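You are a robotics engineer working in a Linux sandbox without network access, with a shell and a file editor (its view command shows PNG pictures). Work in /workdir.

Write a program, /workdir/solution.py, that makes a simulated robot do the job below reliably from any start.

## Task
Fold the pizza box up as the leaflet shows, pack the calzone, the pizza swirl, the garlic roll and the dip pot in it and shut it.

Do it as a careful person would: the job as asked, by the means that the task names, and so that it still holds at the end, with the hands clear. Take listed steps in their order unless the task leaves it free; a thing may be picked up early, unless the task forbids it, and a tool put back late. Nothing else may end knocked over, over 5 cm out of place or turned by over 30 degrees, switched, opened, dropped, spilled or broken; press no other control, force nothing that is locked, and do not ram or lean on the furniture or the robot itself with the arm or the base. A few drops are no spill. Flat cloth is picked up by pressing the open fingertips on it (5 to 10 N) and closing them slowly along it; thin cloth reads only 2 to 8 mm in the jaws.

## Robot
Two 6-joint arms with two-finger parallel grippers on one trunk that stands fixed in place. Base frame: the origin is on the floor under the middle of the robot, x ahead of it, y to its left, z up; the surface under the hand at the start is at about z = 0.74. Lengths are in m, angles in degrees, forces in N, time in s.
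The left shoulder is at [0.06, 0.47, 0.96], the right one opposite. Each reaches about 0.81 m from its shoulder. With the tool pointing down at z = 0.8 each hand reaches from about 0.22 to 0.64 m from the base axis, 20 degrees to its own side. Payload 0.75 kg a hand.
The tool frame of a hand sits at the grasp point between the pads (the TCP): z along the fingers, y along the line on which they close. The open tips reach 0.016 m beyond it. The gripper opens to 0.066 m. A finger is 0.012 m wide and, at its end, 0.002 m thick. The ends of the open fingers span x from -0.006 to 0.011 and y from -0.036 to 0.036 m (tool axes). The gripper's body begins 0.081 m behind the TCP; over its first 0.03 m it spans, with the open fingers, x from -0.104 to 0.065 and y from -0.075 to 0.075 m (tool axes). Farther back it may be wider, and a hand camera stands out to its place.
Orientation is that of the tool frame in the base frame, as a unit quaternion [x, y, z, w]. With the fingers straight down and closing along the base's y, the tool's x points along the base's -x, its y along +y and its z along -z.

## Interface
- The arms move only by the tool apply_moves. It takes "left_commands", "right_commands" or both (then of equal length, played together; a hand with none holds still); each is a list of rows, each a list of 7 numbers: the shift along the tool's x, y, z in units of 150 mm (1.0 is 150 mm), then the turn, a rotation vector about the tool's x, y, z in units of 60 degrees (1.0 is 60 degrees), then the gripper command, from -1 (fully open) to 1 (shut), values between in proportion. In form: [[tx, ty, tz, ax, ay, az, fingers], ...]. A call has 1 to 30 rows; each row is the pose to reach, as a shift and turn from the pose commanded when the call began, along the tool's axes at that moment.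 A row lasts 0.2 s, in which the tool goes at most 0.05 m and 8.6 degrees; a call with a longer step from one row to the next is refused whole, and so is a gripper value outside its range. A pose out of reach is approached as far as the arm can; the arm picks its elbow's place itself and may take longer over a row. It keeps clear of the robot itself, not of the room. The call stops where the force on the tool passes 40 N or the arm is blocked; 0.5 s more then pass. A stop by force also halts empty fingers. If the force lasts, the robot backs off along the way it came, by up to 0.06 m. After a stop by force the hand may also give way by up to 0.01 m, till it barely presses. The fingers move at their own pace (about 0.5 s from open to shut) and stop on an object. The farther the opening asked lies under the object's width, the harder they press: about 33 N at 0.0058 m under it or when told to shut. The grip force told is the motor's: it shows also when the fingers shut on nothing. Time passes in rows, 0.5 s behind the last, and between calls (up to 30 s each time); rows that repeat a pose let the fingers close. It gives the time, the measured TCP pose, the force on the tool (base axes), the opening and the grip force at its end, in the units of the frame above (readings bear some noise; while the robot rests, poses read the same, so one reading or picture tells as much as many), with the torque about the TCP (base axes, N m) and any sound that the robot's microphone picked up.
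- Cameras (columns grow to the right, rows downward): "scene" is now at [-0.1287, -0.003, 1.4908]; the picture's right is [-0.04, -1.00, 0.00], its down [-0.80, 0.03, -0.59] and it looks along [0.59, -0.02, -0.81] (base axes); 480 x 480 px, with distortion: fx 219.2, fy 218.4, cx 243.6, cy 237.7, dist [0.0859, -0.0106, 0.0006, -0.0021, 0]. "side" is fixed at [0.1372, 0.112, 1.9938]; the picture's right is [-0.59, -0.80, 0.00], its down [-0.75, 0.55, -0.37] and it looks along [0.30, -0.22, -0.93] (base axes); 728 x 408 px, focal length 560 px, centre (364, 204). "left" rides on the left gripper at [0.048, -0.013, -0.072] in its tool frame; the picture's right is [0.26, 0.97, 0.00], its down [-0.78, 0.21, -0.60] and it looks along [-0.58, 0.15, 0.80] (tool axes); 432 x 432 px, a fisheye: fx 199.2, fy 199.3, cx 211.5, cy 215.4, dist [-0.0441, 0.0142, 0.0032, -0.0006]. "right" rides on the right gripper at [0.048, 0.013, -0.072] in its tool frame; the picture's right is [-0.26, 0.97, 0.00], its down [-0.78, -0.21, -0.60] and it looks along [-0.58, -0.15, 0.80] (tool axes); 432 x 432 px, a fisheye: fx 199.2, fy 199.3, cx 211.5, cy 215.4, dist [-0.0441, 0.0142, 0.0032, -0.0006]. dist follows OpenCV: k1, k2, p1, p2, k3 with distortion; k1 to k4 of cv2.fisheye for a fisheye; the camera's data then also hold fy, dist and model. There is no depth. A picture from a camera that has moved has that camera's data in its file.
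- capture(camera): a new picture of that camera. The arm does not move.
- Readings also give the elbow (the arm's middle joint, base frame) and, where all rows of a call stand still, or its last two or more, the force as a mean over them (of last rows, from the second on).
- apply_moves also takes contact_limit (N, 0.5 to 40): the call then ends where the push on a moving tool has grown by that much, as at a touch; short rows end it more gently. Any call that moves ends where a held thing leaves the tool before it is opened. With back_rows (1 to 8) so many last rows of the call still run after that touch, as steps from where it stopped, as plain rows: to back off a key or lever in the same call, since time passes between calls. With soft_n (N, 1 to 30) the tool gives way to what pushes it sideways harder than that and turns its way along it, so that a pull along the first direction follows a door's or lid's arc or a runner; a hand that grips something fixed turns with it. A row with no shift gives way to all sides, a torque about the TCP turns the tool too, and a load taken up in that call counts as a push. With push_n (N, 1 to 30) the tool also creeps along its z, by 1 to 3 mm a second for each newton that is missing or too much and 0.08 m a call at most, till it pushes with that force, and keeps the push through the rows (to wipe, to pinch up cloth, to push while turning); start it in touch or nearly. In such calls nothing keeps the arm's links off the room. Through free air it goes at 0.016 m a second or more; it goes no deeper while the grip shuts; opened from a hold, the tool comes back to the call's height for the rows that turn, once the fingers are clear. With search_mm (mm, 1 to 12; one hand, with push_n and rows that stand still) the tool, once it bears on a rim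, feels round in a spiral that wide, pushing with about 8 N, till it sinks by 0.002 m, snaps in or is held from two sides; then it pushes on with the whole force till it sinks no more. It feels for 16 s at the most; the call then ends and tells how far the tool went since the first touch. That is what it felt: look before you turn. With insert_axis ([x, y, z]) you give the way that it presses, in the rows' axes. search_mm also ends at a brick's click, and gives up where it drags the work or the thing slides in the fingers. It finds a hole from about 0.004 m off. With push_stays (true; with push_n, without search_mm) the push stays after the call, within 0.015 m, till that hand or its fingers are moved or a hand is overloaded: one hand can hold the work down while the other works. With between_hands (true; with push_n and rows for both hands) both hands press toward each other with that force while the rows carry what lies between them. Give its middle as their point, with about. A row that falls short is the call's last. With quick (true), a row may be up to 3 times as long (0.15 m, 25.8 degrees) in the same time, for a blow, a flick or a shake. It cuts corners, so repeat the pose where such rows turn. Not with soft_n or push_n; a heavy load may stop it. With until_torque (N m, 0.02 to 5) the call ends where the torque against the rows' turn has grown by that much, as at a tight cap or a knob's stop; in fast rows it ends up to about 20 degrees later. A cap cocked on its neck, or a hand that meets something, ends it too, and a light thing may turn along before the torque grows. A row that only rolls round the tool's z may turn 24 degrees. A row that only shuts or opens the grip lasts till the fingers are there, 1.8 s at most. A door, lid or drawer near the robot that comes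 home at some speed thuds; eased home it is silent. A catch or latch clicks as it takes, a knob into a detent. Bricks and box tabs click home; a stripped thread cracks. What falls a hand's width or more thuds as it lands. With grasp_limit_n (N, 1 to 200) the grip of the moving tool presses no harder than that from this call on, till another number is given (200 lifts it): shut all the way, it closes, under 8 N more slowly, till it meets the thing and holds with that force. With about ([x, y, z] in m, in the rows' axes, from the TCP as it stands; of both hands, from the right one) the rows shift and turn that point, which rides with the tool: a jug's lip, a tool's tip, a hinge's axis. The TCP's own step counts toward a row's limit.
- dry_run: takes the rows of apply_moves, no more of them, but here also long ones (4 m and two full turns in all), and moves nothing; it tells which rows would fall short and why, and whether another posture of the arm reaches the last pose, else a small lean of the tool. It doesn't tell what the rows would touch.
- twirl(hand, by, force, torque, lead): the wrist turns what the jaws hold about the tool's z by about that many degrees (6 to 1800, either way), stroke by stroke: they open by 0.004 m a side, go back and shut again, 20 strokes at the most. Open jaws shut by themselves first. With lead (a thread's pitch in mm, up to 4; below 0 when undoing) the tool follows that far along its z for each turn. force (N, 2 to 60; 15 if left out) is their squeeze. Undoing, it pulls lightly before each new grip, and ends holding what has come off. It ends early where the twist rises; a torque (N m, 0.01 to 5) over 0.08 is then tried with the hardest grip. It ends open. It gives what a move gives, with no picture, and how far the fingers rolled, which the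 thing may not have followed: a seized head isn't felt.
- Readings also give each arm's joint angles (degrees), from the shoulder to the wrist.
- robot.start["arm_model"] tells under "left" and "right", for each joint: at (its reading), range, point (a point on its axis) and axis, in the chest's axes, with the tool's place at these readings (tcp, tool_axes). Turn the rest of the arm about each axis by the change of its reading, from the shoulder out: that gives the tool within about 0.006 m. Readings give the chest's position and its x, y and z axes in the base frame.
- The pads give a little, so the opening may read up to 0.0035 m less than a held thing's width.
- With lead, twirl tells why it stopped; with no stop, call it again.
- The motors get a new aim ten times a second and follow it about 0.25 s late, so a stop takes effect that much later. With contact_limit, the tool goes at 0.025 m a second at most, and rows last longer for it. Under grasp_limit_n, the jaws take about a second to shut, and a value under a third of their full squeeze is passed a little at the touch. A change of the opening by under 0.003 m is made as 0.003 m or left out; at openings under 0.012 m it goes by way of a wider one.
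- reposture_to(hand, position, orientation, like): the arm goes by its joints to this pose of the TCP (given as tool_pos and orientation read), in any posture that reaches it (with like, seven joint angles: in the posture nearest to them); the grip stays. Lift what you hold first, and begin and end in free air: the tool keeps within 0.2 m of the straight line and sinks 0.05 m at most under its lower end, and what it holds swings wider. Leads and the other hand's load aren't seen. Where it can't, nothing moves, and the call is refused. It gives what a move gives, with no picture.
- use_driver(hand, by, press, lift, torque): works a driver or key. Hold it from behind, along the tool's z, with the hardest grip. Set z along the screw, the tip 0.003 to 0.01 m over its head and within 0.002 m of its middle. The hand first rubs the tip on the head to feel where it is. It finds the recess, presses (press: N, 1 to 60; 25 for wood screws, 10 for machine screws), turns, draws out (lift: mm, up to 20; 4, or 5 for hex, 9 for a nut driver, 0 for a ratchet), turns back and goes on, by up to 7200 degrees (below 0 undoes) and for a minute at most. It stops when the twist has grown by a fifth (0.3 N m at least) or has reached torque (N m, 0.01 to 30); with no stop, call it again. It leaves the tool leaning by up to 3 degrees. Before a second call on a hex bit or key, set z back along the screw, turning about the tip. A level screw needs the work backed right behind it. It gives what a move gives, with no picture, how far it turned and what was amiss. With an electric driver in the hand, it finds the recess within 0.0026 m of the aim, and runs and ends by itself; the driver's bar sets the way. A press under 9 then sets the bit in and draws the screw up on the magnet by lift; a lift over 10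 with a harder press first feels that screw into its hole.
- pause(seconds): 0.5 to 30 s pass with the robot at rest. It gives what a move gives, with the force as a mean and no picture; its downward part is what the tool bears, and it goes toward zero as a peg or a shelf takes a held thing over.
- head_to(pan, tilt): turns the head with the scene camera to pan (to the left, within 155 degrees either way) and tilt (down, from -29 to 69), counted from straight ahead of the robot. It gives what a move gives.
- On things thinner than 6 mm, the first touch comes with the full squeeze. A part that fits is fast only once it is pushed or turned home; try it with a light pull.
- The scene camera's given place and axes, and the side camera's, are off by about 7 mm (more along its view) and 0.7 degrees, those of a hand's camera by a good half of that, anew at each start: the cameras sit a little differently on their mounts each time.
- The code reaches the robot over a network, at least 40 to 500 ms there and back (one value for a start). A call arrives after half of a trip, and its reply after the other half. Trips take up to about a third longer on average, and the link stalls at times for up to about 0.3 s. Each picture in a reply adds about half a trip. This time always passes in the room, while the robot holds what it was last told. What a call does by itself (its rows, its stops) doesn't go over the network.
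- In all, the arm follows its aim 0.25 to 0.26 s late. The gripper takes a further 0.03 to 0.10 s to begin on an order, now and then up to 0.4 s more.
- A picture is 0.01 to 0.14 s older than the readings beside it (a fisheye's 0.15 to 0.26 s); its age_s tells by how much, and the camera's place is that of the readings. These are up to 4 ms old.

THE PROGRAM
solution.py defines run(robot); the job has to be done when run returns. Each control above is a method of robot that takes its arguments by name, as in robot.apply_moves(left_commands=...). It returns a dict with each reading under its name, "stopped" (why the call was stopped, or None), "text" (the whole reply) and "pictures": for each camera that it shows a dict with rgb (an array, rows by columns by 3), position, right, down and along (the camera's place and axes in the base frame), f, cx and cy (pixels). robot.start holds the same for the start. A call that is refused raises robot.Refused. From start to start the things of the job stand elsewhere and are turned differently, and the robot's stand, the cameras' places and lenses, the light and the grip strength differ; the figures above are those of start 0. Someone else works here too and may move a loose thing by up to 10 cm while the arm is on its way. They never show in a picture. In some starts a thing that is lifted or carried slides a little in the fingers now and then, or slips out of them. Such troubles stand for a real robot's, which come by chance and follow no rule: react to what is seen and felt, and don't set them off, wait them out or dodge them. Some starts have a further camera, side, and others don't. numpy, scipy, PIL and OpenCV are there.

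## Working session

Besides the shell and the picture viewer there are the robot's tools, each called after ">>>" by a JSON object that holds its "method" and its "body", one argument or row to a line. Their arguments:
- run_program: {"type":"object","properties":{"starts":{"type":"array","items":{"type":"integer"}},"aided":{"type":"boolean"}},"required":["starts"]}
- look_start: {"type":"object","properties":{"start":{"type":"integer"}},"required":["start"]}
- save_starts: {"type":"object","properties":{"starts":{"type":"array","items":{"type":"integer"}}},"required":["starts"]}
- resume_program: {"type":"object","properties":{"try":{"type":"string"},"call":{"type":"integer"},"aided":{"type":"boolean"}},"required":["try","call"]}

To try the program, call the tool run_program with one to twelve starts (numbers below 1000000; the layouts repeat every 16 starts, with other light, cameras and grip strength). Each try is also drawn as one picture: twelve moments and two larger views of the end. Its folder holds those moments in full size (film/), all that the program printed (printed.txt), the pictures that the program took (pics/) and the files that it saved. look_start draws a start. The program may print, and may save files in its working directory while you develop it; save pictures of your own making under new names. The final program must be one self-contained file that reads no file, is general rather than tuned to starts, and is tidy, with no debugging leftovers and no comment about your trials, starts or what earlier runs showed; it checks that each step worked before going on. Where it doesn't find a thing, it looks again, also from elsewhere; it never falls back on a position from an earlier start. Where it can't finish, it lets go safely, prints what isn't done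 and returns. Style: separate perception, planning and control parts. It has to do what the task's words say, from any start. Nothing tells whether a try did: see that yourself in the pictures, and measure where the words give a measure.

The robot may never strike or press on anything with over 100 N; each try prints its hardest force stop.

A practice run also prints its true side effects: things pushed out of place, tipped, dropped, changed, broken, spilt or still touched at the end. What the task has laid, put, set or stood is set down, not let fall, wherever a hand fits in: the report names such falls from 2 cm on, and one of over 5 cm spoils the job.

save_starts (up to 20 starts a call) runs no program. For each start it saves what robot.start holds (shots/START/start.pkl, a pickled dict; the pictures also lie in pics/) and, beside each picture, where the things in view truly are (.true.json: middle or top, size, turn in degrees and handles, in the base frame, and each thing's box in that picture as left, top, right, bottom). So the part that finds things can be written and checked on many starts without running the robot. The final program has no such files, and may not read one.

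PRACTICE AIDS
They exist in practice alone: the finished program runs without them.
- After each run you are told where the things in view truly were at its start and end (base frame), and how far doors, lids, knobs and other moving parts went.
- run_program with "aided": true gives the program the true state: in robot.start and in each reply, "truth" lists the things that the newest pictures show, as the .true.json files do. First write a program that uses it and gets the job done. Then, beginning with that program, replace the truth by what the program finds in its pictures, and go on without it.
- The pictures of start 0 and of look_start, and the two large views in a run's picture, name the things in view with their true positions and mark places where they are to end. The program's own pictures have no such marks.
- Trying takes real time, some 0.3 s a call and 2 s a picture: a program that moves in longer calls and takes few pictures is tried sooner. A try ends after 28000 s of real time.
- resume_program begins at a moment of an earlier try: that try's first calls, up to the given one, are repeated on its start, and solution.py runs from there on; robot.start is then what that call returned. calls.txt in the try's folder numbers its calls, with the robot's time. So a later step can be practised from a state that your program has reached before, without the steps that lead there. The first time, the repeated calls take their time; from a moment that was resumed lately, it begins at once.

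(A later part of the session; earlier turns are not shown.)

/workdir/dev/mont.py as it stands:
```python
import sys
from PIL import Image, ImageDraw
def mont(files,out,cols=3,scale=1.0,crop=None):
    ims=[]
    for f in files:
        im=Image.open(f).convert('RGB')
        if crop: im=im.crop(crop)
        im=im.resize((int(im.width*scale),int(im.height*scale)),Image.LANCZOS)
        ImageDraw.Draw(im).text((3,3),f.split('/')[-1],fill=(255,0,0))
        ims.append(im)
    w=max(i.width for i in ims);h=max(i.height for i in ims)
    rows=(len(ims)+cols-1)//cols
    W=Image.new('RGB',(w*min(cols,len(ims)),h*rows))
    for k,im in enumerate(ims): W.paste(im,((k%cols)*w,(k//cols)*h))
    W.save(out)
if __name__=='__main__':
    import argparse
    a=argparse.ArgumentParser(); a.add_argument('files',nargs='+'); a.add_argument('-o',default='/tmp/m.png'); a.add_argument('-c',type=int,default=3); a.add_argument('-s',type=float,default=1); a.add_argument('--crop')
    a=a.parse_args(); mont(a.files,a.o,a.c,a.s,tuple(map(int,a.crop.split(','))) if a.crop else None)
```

View /tmp/m.png

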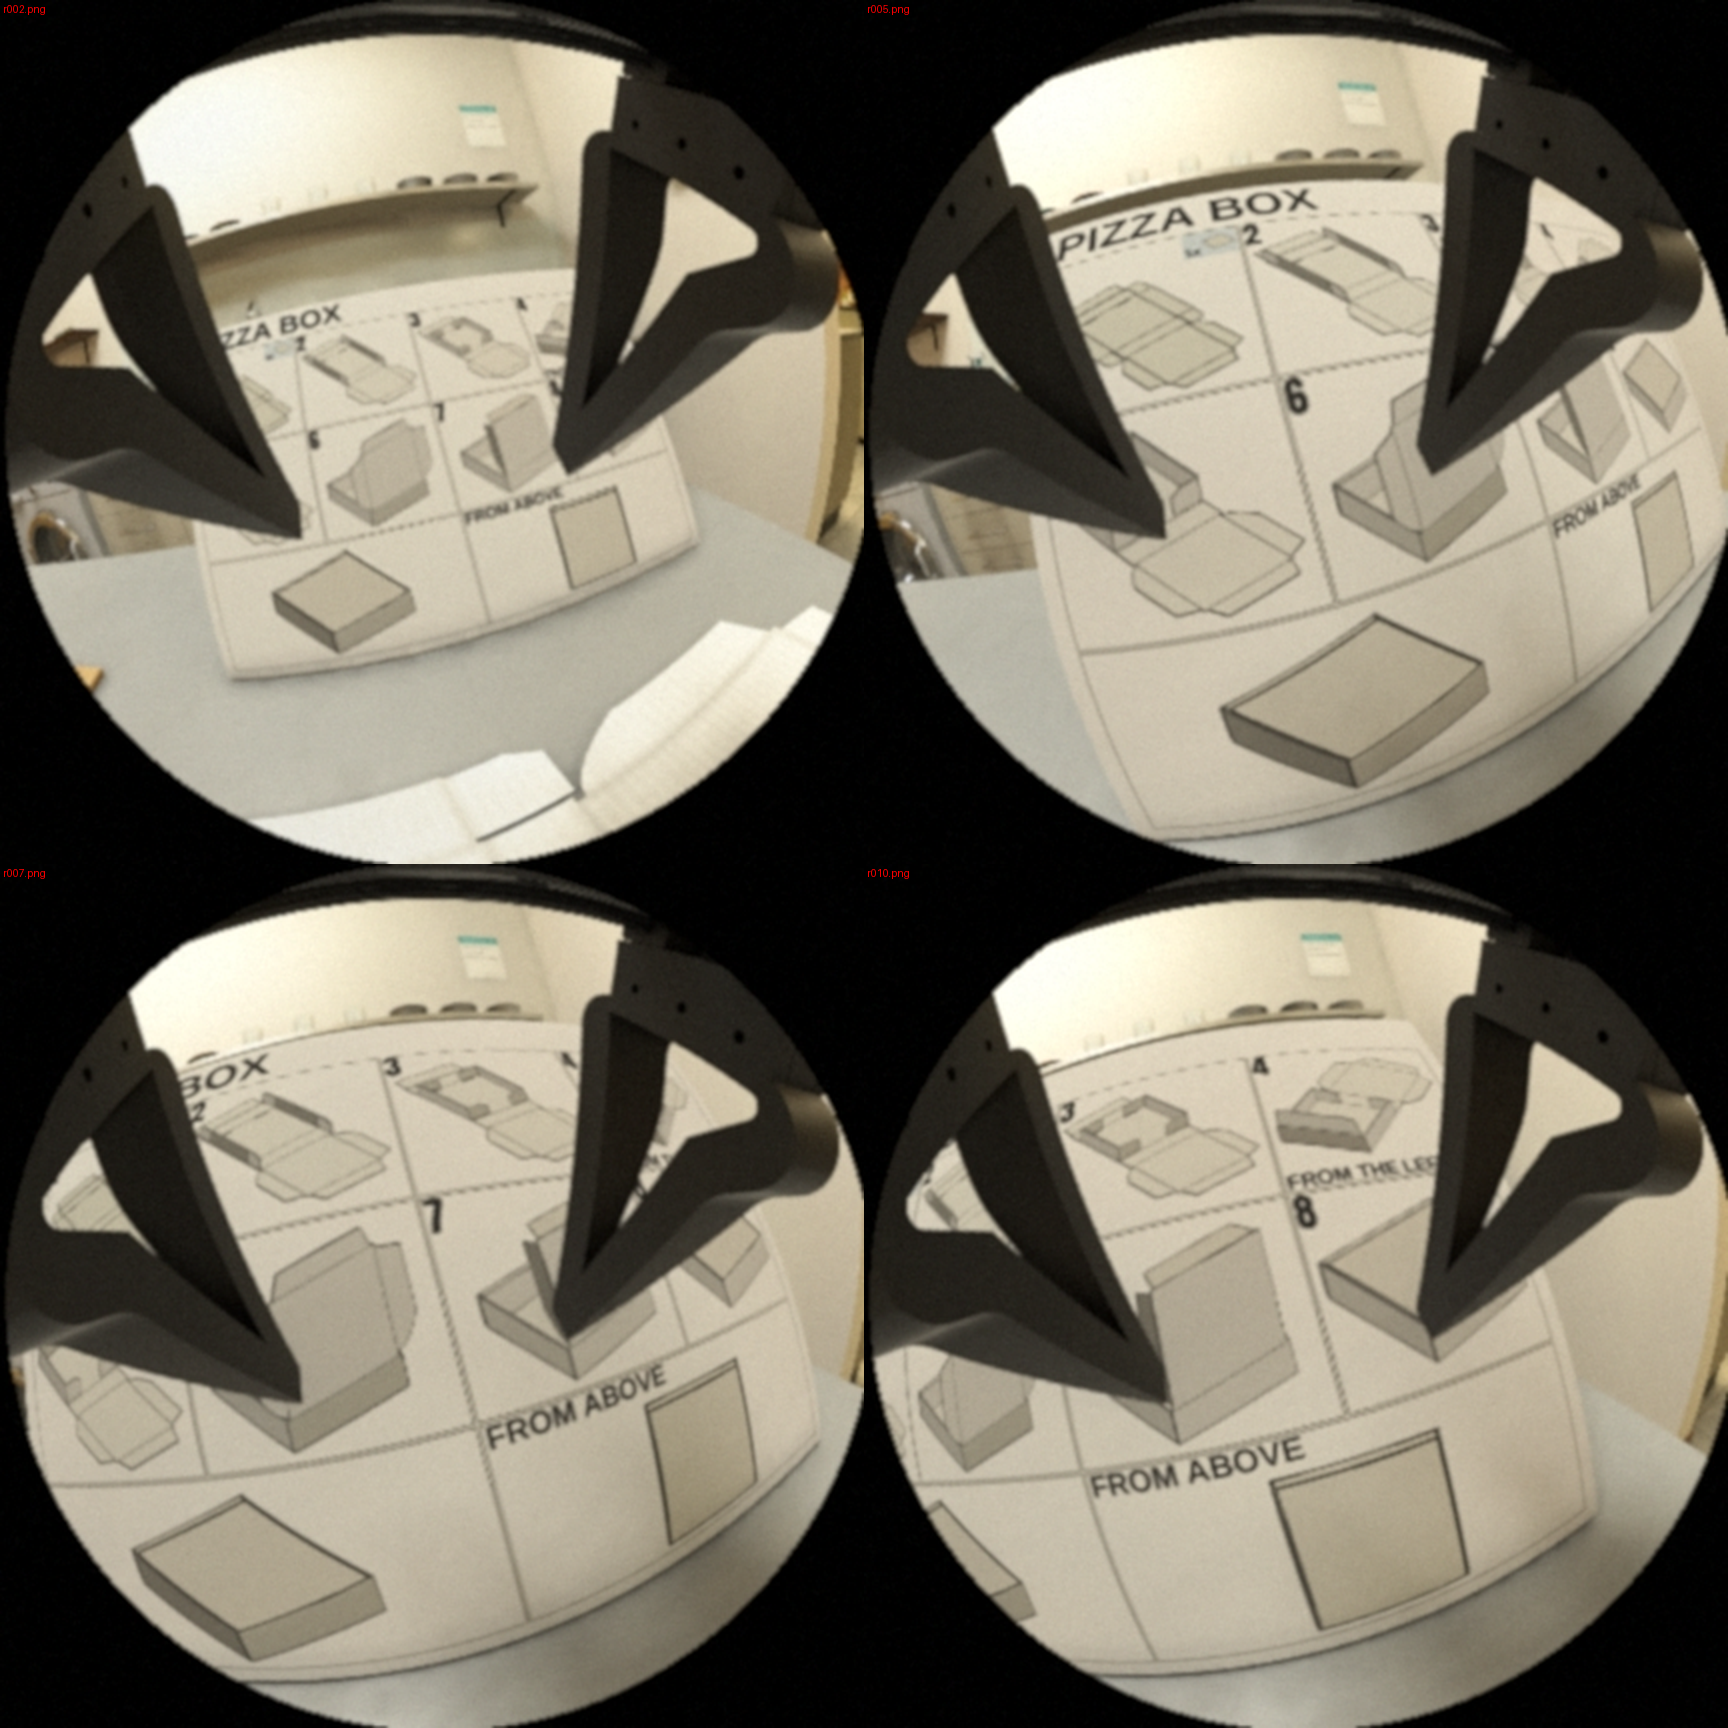

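```bash
cd /workdir; cat > dev/camlib.py <<'EOF'
import numpy as np, cv2, json
from PIL import Image
def load(path):
    d=json.load(open(path.replace('.png','.json')))
    d['rgb']=np.array(Image.open(path).convert('RGB'))
    return d
def project(c,P):
    P=np.asarray(P,float); sh=P.shape[:-1]
    Q=(P.reshape(-1,3)-np.array(c['position']))@np.array([c['right'],c['down'],c['along']]).T
    m=c.get('model'); f=c['f']; fy=c.get('fy',f)
    if m=='fisheye':
        r=np.hypot(Q[:,0],Q[:,1])+1e-12; th=np.arctan2(r,Q[:,2]); k=c['dist']
        td=th*(1+k[0]*th**2+k[1]*th**4+k[2]*th**6+k[3]*th**8)
        x=Q[:,0]/r*td; y=Q[:,1]/r*td
    else:
        x=Q[:,0]/Q[:,2]; y=Q[:,1]/Q[:,2]
        if m=='radial':
            k1,k2,p1,p2,k3=c['dist']; r2=x*x+y*y; g=1+k1*r2+k2*r2**2+k3*r2**3
            x,y=x*g+2*p1*x*y+p2*(r2+2*x*x), y*g+p1*(r2+2*y*y)+2*p2*x*y
    return np.stack([f*x+c['cx'],fy*y+c['cy']],-1).reshape(sh+(2,))
def rectify(c,centre,yaw,z,ur,vr,res):
    # columns: -v ; rows: -u
    u=np.arange(ur[1],ur[0],-res); v=np.arange(vr[1],vr[0],-res)
    U,V=np.meshgrid(u,v,indexing='ij')
    cs,sn=np.cos(yaw),np.sin(yaw)
    P=np.stack([centre[0]+cs*U-sn*V,centre[1]+sn*U+cs*V,np.full_like(U,z)],-1)
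    m=project(c,P).astype(np.float32)
    return cv2.remap(c['rgb'],m[...,0],m[...,1],cv2.INTER_CUBIC)
EOF
python3 -c "
import sys; sys.path.insert(0,'dev')
from camlib import *
out=[]
for s,c,y in [(8,(0.319,-0.23),-9.3),(4,(0.343,-0.15),-12)]:
    cam=load(f'shots/{s}/pics/000_side.png')
    im=rectify(cam,c,np.radians(y),0.743,(-0.17,0.17),(-0.40,0.24),0.0004)
    im=np.clip((im.astype(float)-90)*2.0,0,255).astype(np.uint8)
    out.append(im)
Image.fromarray(np.vstack(out)).save('/tmp/m.png')
"
python3 dev/mont.py runs/002_start0/pics/012_right.png runs/002_start0/pics/015_scene.png -c 2 -s 2 -o /tmp/b.png
```

```text
(no output)
```

View /tmp/m.png

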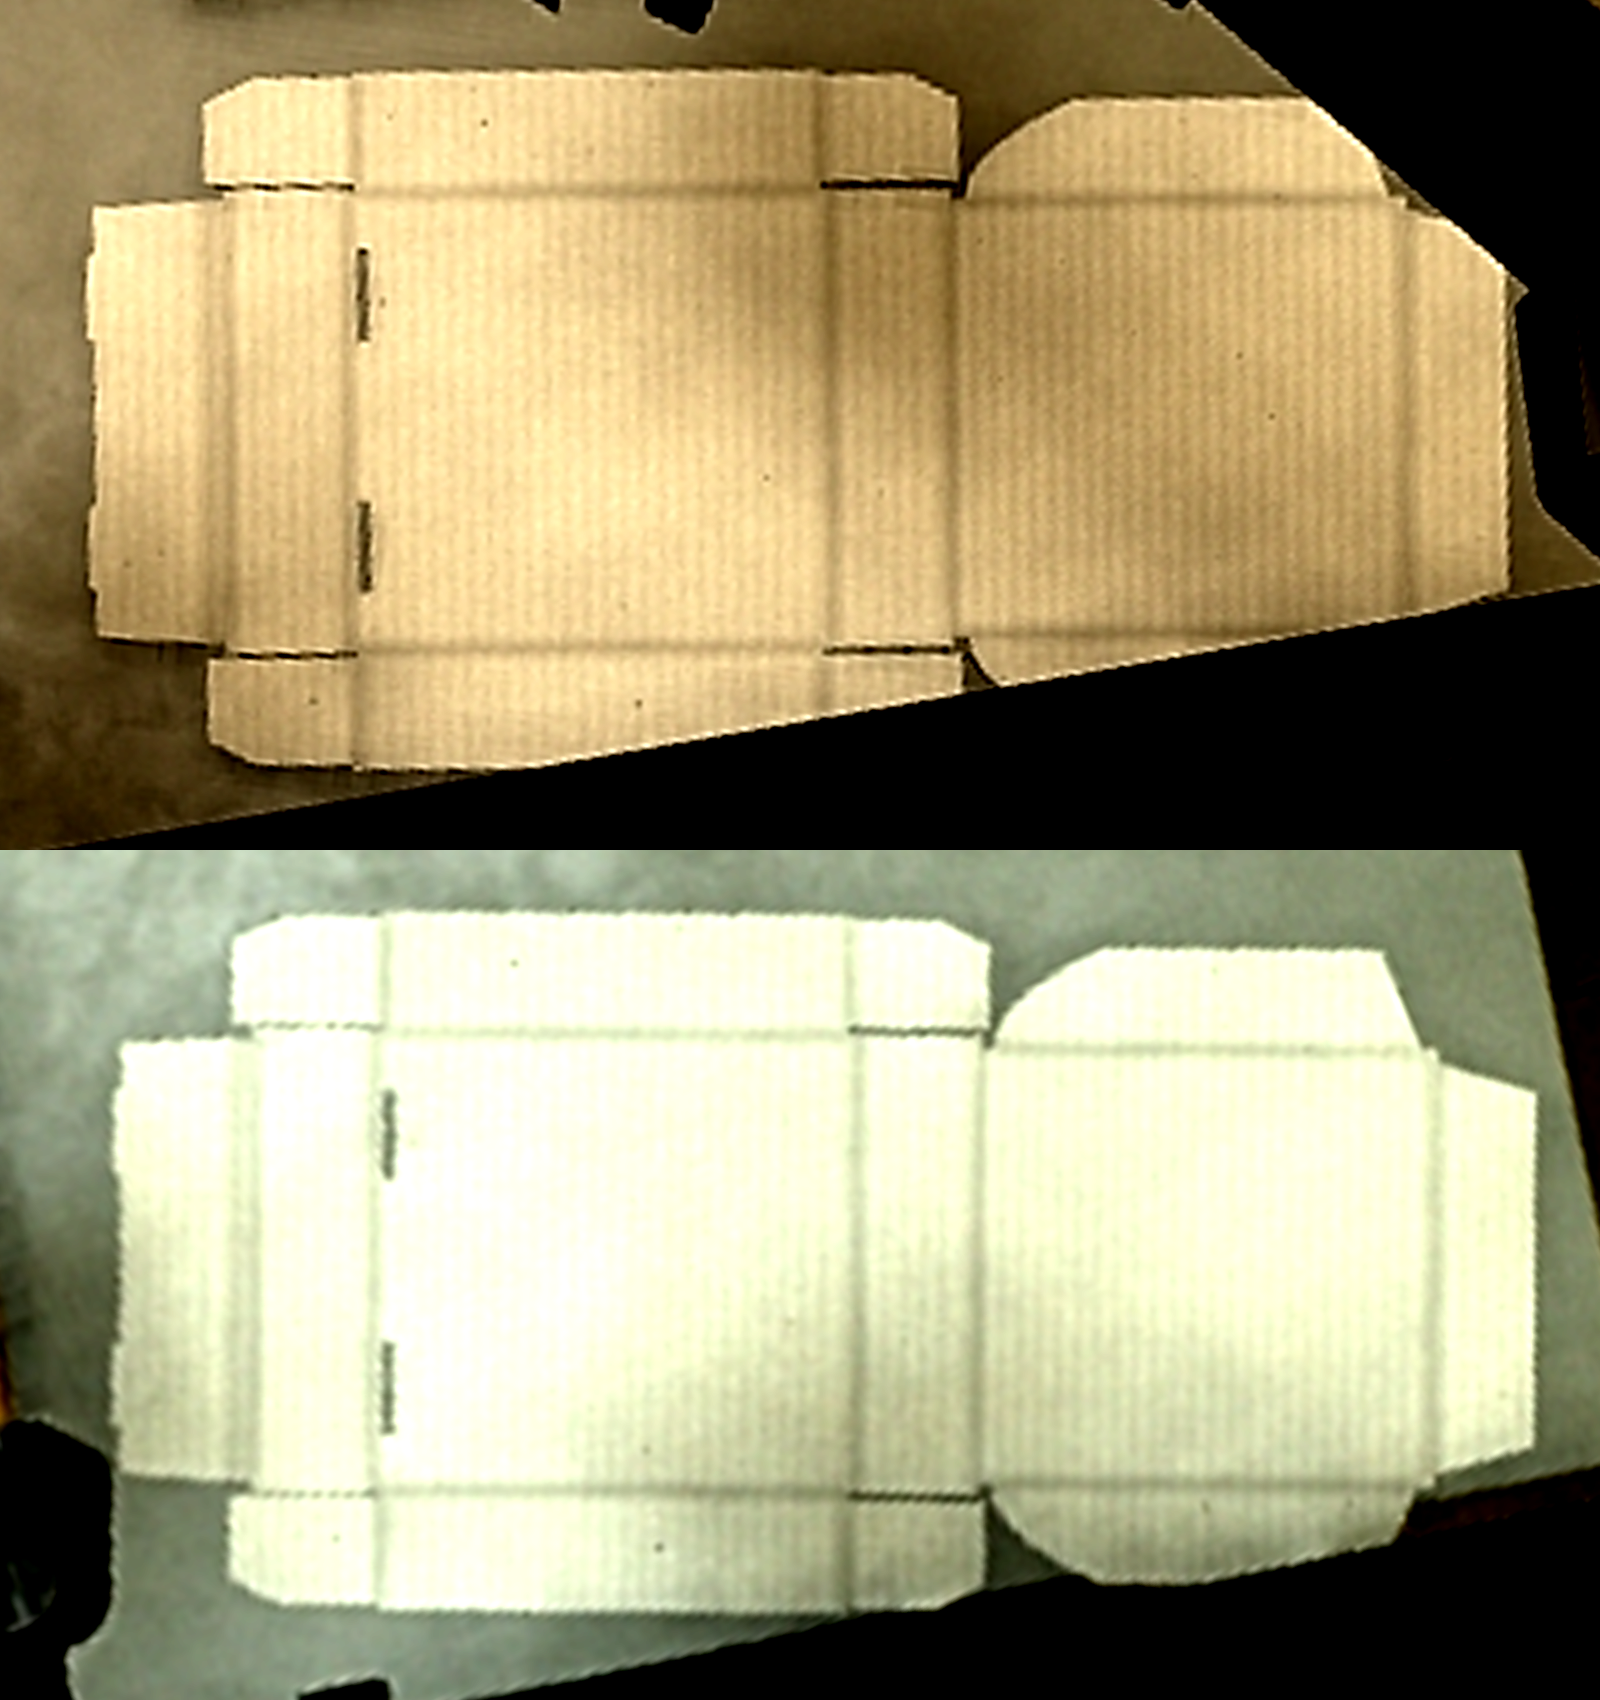

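View /tmp/b.png

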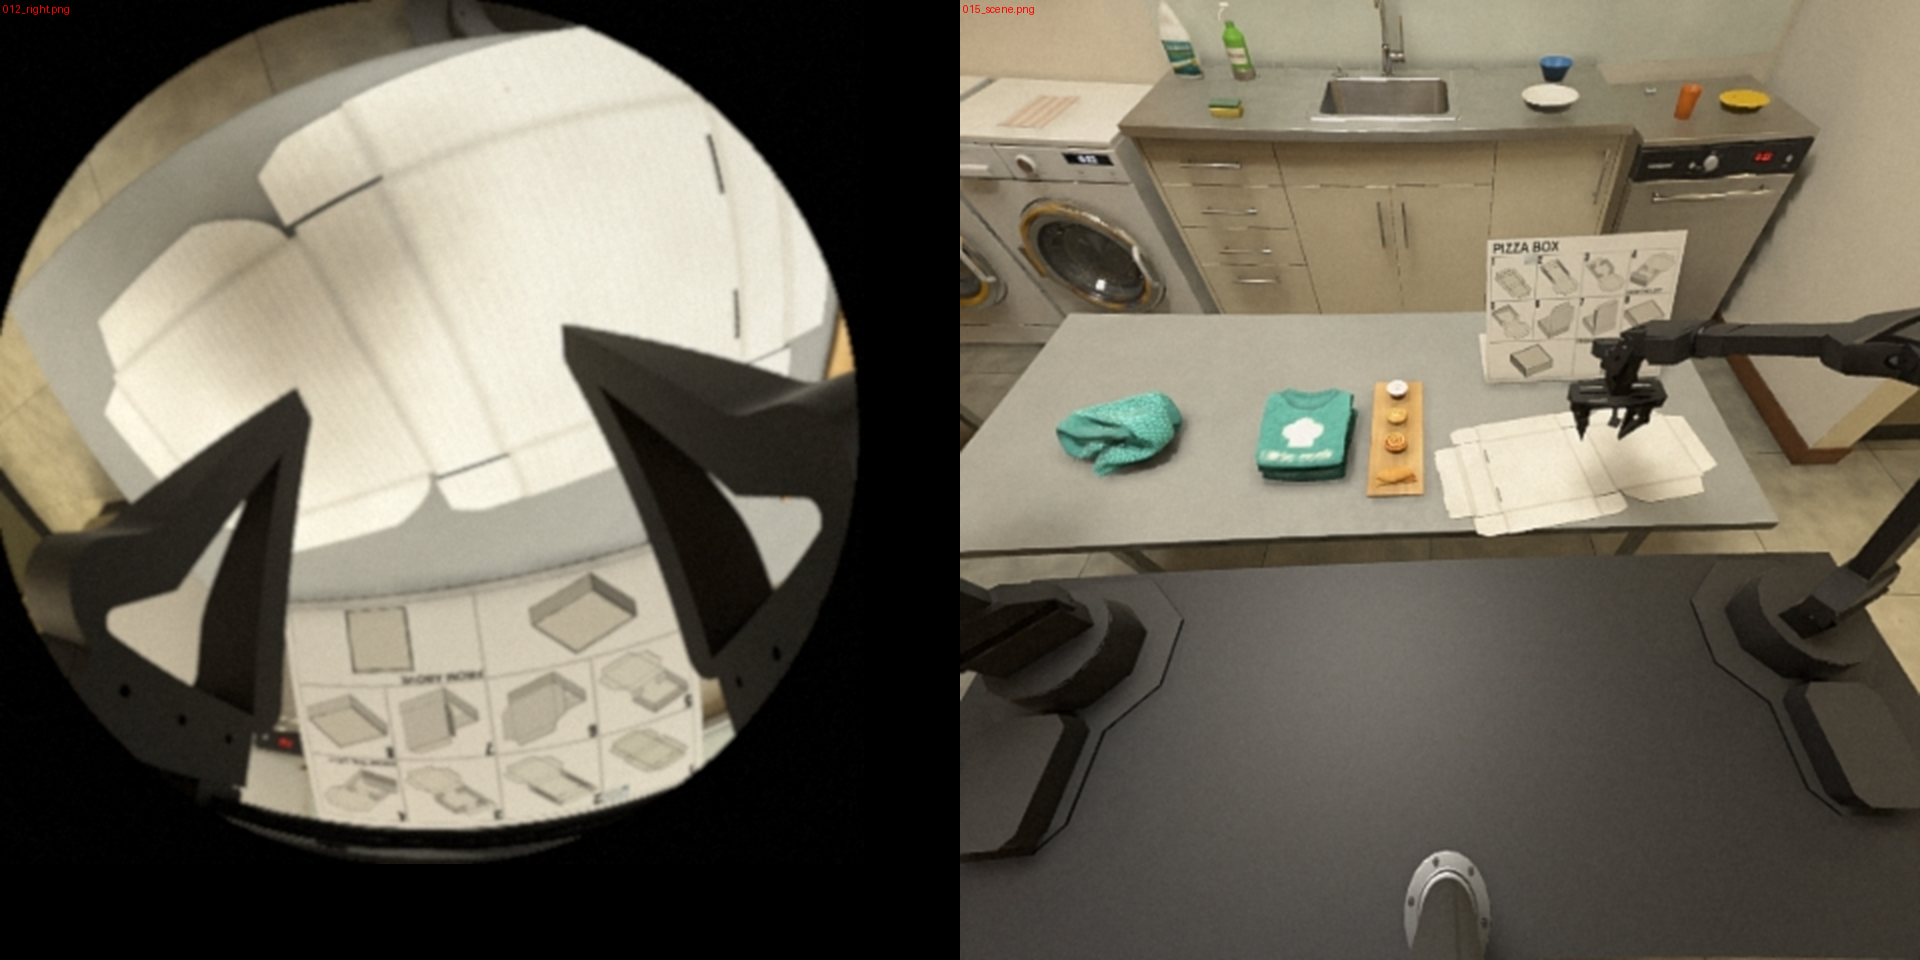

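```bash
cd /workdir; cat > dev/kin.py <<'EOF'
import numpy as np
from scipy.spatial.transform import Rotation as Rot
def rv(v):
    return Rot.from_rotvec(v).as_matrix()
def rot(axis,deg):
    a=np.asarray(axis,float); return rv(a/np.linalg.norm(a)*np.radians(deg))
def logR(R): return Rot.from_matrix(R).as_rotvec()
IDX=[0,1,3,4,5,6]
class Kin:
    def __init__(s,m,chest=(0,0,0.96)):
        s.at=np.array(m['at'])[IDX]; s.rng=np.array(m['range'])[IDX]
        s.pt=np.array(m['point'])[IDX]+chest; s.ax=np.array(m['axis'])[IDX]
        s.ax/=np.linalg.norm(s.ax,axis=1)[:,None]
        s.tcp=np.array(m['tcp'])+chest; s.R=Rot.from_matrix(np.array(m['tool_axes']).T).as_matrix()
    def fk(s,q,jac=False):
        R=np.eye(3); t=np.zeros(3); A=[];P=[]
        for i in range(6):
            A.append(R@s.ax[i]); P.append(R@s.pt[i]+t)
            Ri=rv(s.ax[i]*np.radians(q[i]-s.at[i]))
            t=t+R@(s.pt[i]-Ri@s.pt[i]); R=R@Ri
        p=R@s.tcp+t; Rt=R@s.R
        if not jac: return p,Rt
        A=np.array(A);P=np.array(P)
        return p,Rt,np.vstack([np.cross(A,p-P).T,A.T]),P
    def ik(s,p,R,q0,it=40):
        q=np.array(q0,float)
        for _ in range(it):
            pp,RR,J,_P=s.fk(q,True)
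            e=np.r_[p-pp,logR(R@RR.T)]
            if np.linalg.norm(e)<1e-6: break
            d=np.linalg.solve(J.T@J+1e-5*np.eye(6),J.T@e)
            d*=min(1,0.3/np.abs(d).max())
            q=np.clip(q+np.degrees(d),s.rng[:,0],s.rng[:,1])
        return q,np.linalg.norm(e[:3]),np.degrees(np.linalg.norm(e[3:]))
EOF
cat > dev/lib0.py <<'EOF'
import numpy as np, pickle, time
from kin import *
np.set_printoptions(precision=4,suppress=True,linewidth=200)
H=('left','right')
DOWN=np.diag([-1.,1,-1])
class Bot:
    def __init__(s,robot):
        s.r=robot; s.last=robot.start; s.log=[]
        s.cp={h:s.pos(h) for h in H}; s.cR={h:s.ori(h) for h in H}
        s.g={h:1-2*s.last[h+'_grip_width']/0.066 for h in H}
        s.truth={}; s.note(robot.start); s.t0=time.time()
    def pos(s,h): return np.array(s.last[h+'_tool_pos'])
    def ori(s,h): return Rot.from_quat(s.last[h+'_orientation']).as_matrix()
    def force(s,h): return np.array(s.last.get(h+'_mean force',s.last[h+'_ft_force']))
    def q(s,h): return np.array(s.last[h+'_joint angles'])[IDX]
    def note(s,r):
        for t in r.get('truth') or []: s.truth[t['name'].replace('pizza box ','')]=t
    def rec(s,kind,r,**kw):
        s.log.append(dict(kind=kind,r=r,cp=dict(s.cp),cR=dict(s.cR),wall=time.time()-s.t0,**kw))
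    def save(s): pickle.dump(s.log,open('log.pkl','wb'))
    def cap(s,c):
        r=s.r.capture(camera=c); s.note(r); s.rec('cap',r,cam=c); return r['pictures'][c]
    def rows(s,h,poses):
        return [list(s.cR[h].T@(p-s.cp[h])/0.15)+list(np.degrees(logR(s.cR[h].T@R))/60)+[float(np.clip(g,-1,1))] for p,R,g in poses]
    def line(s,a,b,step,turn):
        d=b[0]-a[0]; w=logR(b[1]@a[1].T)
        n=int(max(np.ceil(np.linalg.norm(d)/step),np.ceil(np.degrees(np.linalg.norm(w))/turn),1))
        return [(a[0]+d*k/n,rv(w*k/n)@a[1],a[2]+(b[2]-a[2])*k/n) for k in range(1,n+1)]
    def play(s,plans,**kw):
        n=max(len(v) for v in plans.values())
        plans={h:v+[v[-1]]*(n-len(v)) for h,v in plans.items()}
        for i in range(0,n,30):
            r=s.r.apply_moves(**{h+'_commands':s.rows(h,v[i:i+30]) for h,v in plans.items()},**kw)
            s.last=r; s.note(r)
            for h,v in plans.items(): s.cp[h],s.cR[h],s.g[h]=v[i:i+30][-1]
            s.rec('move',r,hands=list(plans))
            if r['stopped']:
                print('STOP',r['stopped'])
                for h in plans: s.cp[h],s.cR[h]=s.pos(h),s.ori(h)
                break
        return r
    def go(s,h,p=None,R=None,g=None,step=0.03,turn=7,hold=2,**kw):
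        a=(s.cp[h],s.cR[h],s.g[h]); b=(a[0] if p is None else np.array(p,float),a[1] if R is None else R,a[2] if g is None else g)
        return s.play({h:s.line(a,b,step,turn)+[b]*hold},**kw)
    def show(s,h,tag=''):
        print(tag,h,'t',s.last['clock'],'pos',s.pos(h),'cmd-pos mm',np.round((s.cp[h]-s.pos(h))*1e3,1),'rot',np.round(np.degrees(logR(s.cR[h]@s.ori(h).T)),1),'F',s.force(h),'w',s.last[h+'_grip_width'],s.last[h+'_finger_force'],s.last.get('sound',''))
    def angles(s,r=None):
        print('  ',{n:t['now'] for n,t in s.truth.items() if 'now' in t and abs(t['now'])>0.4}, {k:s.truth['pizza box'][k] for k in ('centre','yaw','tilt')})
EOF
cat > solution.py <<'EOF'
import sys; sys.path.insert(0,'/workdir/dev')
from lib0 import *
def run(robot):
    b=Bot(robot); rng=np.random.default_rng(1)
    c=np.array(b.truth['pizza box']['centre'])
    b.rec('start',robot.start)
    h='right'
    for k in range(24):
        if k%3==0:
            p=c+[rng.uniform(-.1,.1),rng.uniform(-.15,.1),rng.uniform(.05,.12)]
            R=rot([0,0,1],rng.uniform(-60,60))@rot([0,1,0],rng.uniform(-25,25))@rot([1,0,0],rng.uniform(-30,30))@DOWN
        else:
            p=p+rng.uniform(-.015,.015,3)
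        b.go(h,p,R); b.show(h); b.cap(h)
    for k in range(20):
        p=p+[0,0,0.001*(1 if k<10 else -1)]
        b.go(h,p,R); b.show(h)
    for k in range(3):
        b.last=robot.pause(seconds=2); b.show(h,'pause')
    b.go(h,[0.3,-0.4,0.95],DOWN)
    h='left'
    for k in range(9):
        if k%3==0:
            p=c+[rng.uniform(-.1,.05),rng.uniform(.1,.2),rng.uniform(.07,.12)]
            R=rot([1,0,0],-rng.uniform(25,50))@rot([0,0,1],-60+rng.uniform(-30,30))@DOWN
        else:
            p=p+rng.uniform(-.015,.015,3)
        b.go(h,p,R); b.show(h); b.cap(h)
    b.cap('scene'); b.cap('side')
    b.save(); print('wall',time.time()-b.t0)
EOF
```

```text
(no output)
```

>>> {"method": "run_program", "body": {
  "starts": [2],
  "aided": true
}}

```text
start 2: the program ran to its end; ended at 103 s after 92 calls; force stops 0; side effects: none; picture: runs/003_start2/film.png
truly, at the start (base frame, m): pizza box middle [0.405, -0.221, 0.741], turned -179.0 degrees; calzone middle [0.265, 0.125, 0.762], turned -87.0 degrees; pizza box inside top [0.406, -0.222, 0.743], turned -179.0 degrees; pizza swirl middle [0.345, 0.121, 0.76], turned -53.0 degrees; garlic roll middle [0.425, 0.118, 0.762], turned -93.0 degrees; dip pot middle [0.503, 0.114, 0.762], turned -83.0 degrees; pizza box right front ear middle [0.287, -0.101, 0.741], turned to -0.0 degrees (shut 90.0, open 0.0); pizza box front wall middle [0.402, -0.1, 0.741], turned to -0.0 degrees (shut 90.0, open 0.0); pizza box wall top middle [0.402, -0.073, 0.741], turned to -0.0 degrees (shut 90.0, open 0.0); pizza box inner wall middle [0.401, -0.046, 0.741], turned to 0.0 degrees (shut 90.0, open 0.0); pizza box right side middle [0.29, -0.224, 0.741], turned to 0.0 degrees (shut 90.0,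 open 0.0); pizza box left front ear middle [0.518, -0.095, 0.741], turned to -0.0 degrees (shut 90.0, open 0.0); cooling board middle [0.385, 0.12, 0.745], turned -93.0 degrees; pizza box left side middle [0.521, -0.218, 0.741], turned to 0.0 degrees (shut 90.0, open 0.0); pizza box right back ear middle [0.293, -0.344, 0.741], turned to 0.0 degrees (shut 90.0, open 0.0); pizza box back wall middle [0.409, -0.341, 0.741], turned to -0.0 degrees (shut 90.0, open 0.0)
truly, at the end (base frame, m): pizza box middle [0.405, -0.221, 0.741], turned -179.0 degrees; calzone middle [0.265, 0.125, 0.762], turned -87.0 degrees; pizza box inside top [0.406, -0.222, 0.743], turned -179.0 degrees; pizza swirl middle [0.345, 0.121, 0.76], turned -53.0 degrees; garlic roll middle [0.425, 0.118, 0.762], turned -93.0 degrees; dip pot middle [0.503, 0.114, 0.762], turned -83.0 degrees; pizza box front wall middle [0.402, -0.1, 0.741], turned to -0.0 degrees (shut 90.0, open 0.0); pizza box wall top middle [0.402, -0.073, 0.741], turned to -0.0 degrees (shut 90.0, open 0.0); pizza box inner wall middle [0.401, -0.046, 0.741], turned to 0.0 degrees (shut 90.0, open 0.0); pizza box right front ear middle [0.287, -0.101, 0.741], turned to -0.0 degrees (shut 90.0, open 0.0); pizza box left front ear middle [0.518, -0.095, 0.741], turned to -0.0 degrees (shut 90.0, open 0.0); pizza box right side middle [0.29, -0.224, 0.741], turned to 0.0 degrees (shut 90.0, open 0.0); pizza box left side middle [0.521, -0.218, 0.741], turned to 0.0 degrees (shut 90.0, open 0.0); pizza box right back ear middle [0.293, -0.344, 0.741], turned to 0.0 degrees (shut 90.0, open 0.0); pizza box right lid wing middle [0.306, -0.463, 0.741], turned to 0.0 degrees (shut 90.0, open 0.0); cooling board middle [0.385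, 0.12, 0.745], turned -93.0 degrees
truly, parts that move: pizza box right front ear turns from 90 (shut) to 0 (open) degrees: -0 at the start, -0 to -0 on the way, -0 at the end; pizza box front wall turns from 90 (shut) to 0 (open) degrees: -0 at the start, -0 to -0 on the way, -0 at the end; pizza box wall top turns from 90 (shut) to 0 (open) degrees: -0 at the start, -0 to -0 on the way, -0 at the end; pizza box inner wall turns from 90 (shut) to 0 (open) degrees: 0 at the start, 0 to 0 on the way, 0 at the end; pizza box right side turns from 90 (shut) to 0 (open) degrees: 0 at the start, 0 to 0 on the way, 0 at the end; pizza box left front ear turns from 90 (shut) to 0 (open) degrees: -0 at the start, -0 to -0 on the way, -0 at the end; pizza box left side turns from 90 (shut) to 0 (open) degrees: 0 at the start, 0 to 0 on the way, 0 at the end; pizza box right back ear turns from 90 (shut) to 0 (open) degrees: 0 at the start, 0 to 0 on the way, 0 at the end
] rot [-0.5 -0.8 -0.2] F [ 4.78  1.8  -2.32] w 0.066 0.0 
 right t 67.0 pos [ 0.4607 -0.3688  0.8452] cmd-pos mm [ 1.5 -3.3  4.1] rot [-0.6 -0.5 -0.2] F [ 4.23  1.7  -1.35] w 0.066 0.1 
 right t 68.3 pos [ 0.461  -0.3687  0.8452] cmd-pos mm [ 1.2 -3.4  3.1] rot [-0.7 -0.5 -0.2] F [ 2.08  0.89 -1.01] w 0.066 0.0 
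 right t 69.6 pos [ 0.461  -0.3687  0.8452] cmd-pos mm [ 1.2 -3.4  2.1] rot [-0.7 -0.5 -0.2] F [ 2.01  0.92 -0.05] w 0.066 0.0 
 right t 70.9 pos [ 0.4618 -0.3684  0.8451] cmd-pos mm [ 0.4 -3.7  1.2] rot [-0.8 -0.2 -0.2] F [0.42 0.21 0.37] w 0.066 0.0 
 right t 72.1 pos [ 0.4622 -0.3681  0.8449] cmd-pos mm [-0.  -4.   0.4] rot [-0.8 -0.1 -0.2] F [1.84 0.88 1.38] w 0.066 0.1 
 right t 73.4 pos [ 0.4622 -0.3681  0.8448] cmd-pos mm [-0.  -4.  -0.5] rot [-0.8 -0.1 -0.2] F [2.75 0.57 1.21] w 0.066 0.2 
 right t 74.7 pos [ 0.4626 -0.368   0.8446] cmd-pos mm [-0.4 -4.1 -1.3] rot [-0.9  0.1 -0.3] F [2.53 0.65 2.1 ] w 0.066 0.0 
pause right t 77.4 pos [ 0.4626 -0.368   0.8442] cmd-pos mm [-0.4 -4.1 -0.9] rot [-0.9  0.1 -0.3] F [0.36 0.14 1.87] w 0.066 0.0 
pause right t 80.0 pos [ 0.4624 -0.3681  0.844 ] cmd-pos mm [-0.2 -4.  -0.7] rot [-0.8  0.  -0.3] F [0.03 0.08 1.87] w 0.066 0.1 
pause right t 82.7 pos [ 0.4623 -0.3683  0.8438] cmd-pos mm [-0.1 -3.8 -0.5] rot [-0.8  0.  -0.3] F [-0.18  0.05  1.59] w 0.066 0.0 
 left t 88.3 pos [ 0.3165 -0.0567  0.8315] cmd-pos mm [ 4.4 -1.  -1.5] rot [-0.4 -0.3  0.1] F [-5.65  7.17  2.9 ] w 0.066 0.0 
 left t 89.8 pos [ 0.3153 -0.0477  0.8248] cmd-pos mm [3.5 1.  9.2] rot [-0.9 -0.7  0.2] F [ 6.03 -9.66 -5.08] w 0.066 0.1 
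 left t 91.3 pos [ 0.3242 -0.0507  0.834 ] cmd-pos mm [ 3.9 -0.7  1.3] rot [-0.4 -0.   0.3] F [-5.09  6.69  0.42] w 0.066 0.1 
 left t 93.8 pos [ 0.3314 -0.0202  0.8185] cmd-pos mm [ 3.  -1.2  4.7] rot [-0.6 -0.3  0.4] F [-1.82  1.66 -1.41] w 0.066 0.1 
 left t 95.4 pos [ 0.3262 -0.0127  0.8197] cmd-pos mm [ 1.  -0.8  9.4] rot [-1.  -0.8 -0.1] F [  6.94 -10.36  -4.26] w 0.066 0.0 
 left t 96.9 pos [ 0.316  -0.0162  0.8182] cmd-pos mm [ 0.  -1.   8.5] rot [-0.9 -0.4  0.2] F [ 7.59 -9.09 -5.11] w 0.066 0.1 
 left t 99.4 pos [ 0.4021 -0.0755  0.8408] cmd-pos mm [ 2.6  0.1 -0.5] rot [-0.5  0.1  0.7] F [-9.04  9.54  2.49] w 0.066 0.1 
 left t 100.9 pos [ 0.4032 -0.0776  0.842 ] cmd-pos mm [-2.5  0.6 -5.6] rot [ 0.2 -0.2  0. ] F [ 0.2  -0.12  3.59] w 0.066 0.1 
 left t 102.5 pos [ 0.3899 -0.0874  0.8365] cmd-pos mm [-0.9  1.5 -6.6] rot [0.3 0.3 0.5] F [ 1.5  -0.95  3.46] w 0.066 0.0 
wall 63.20856547355652
```

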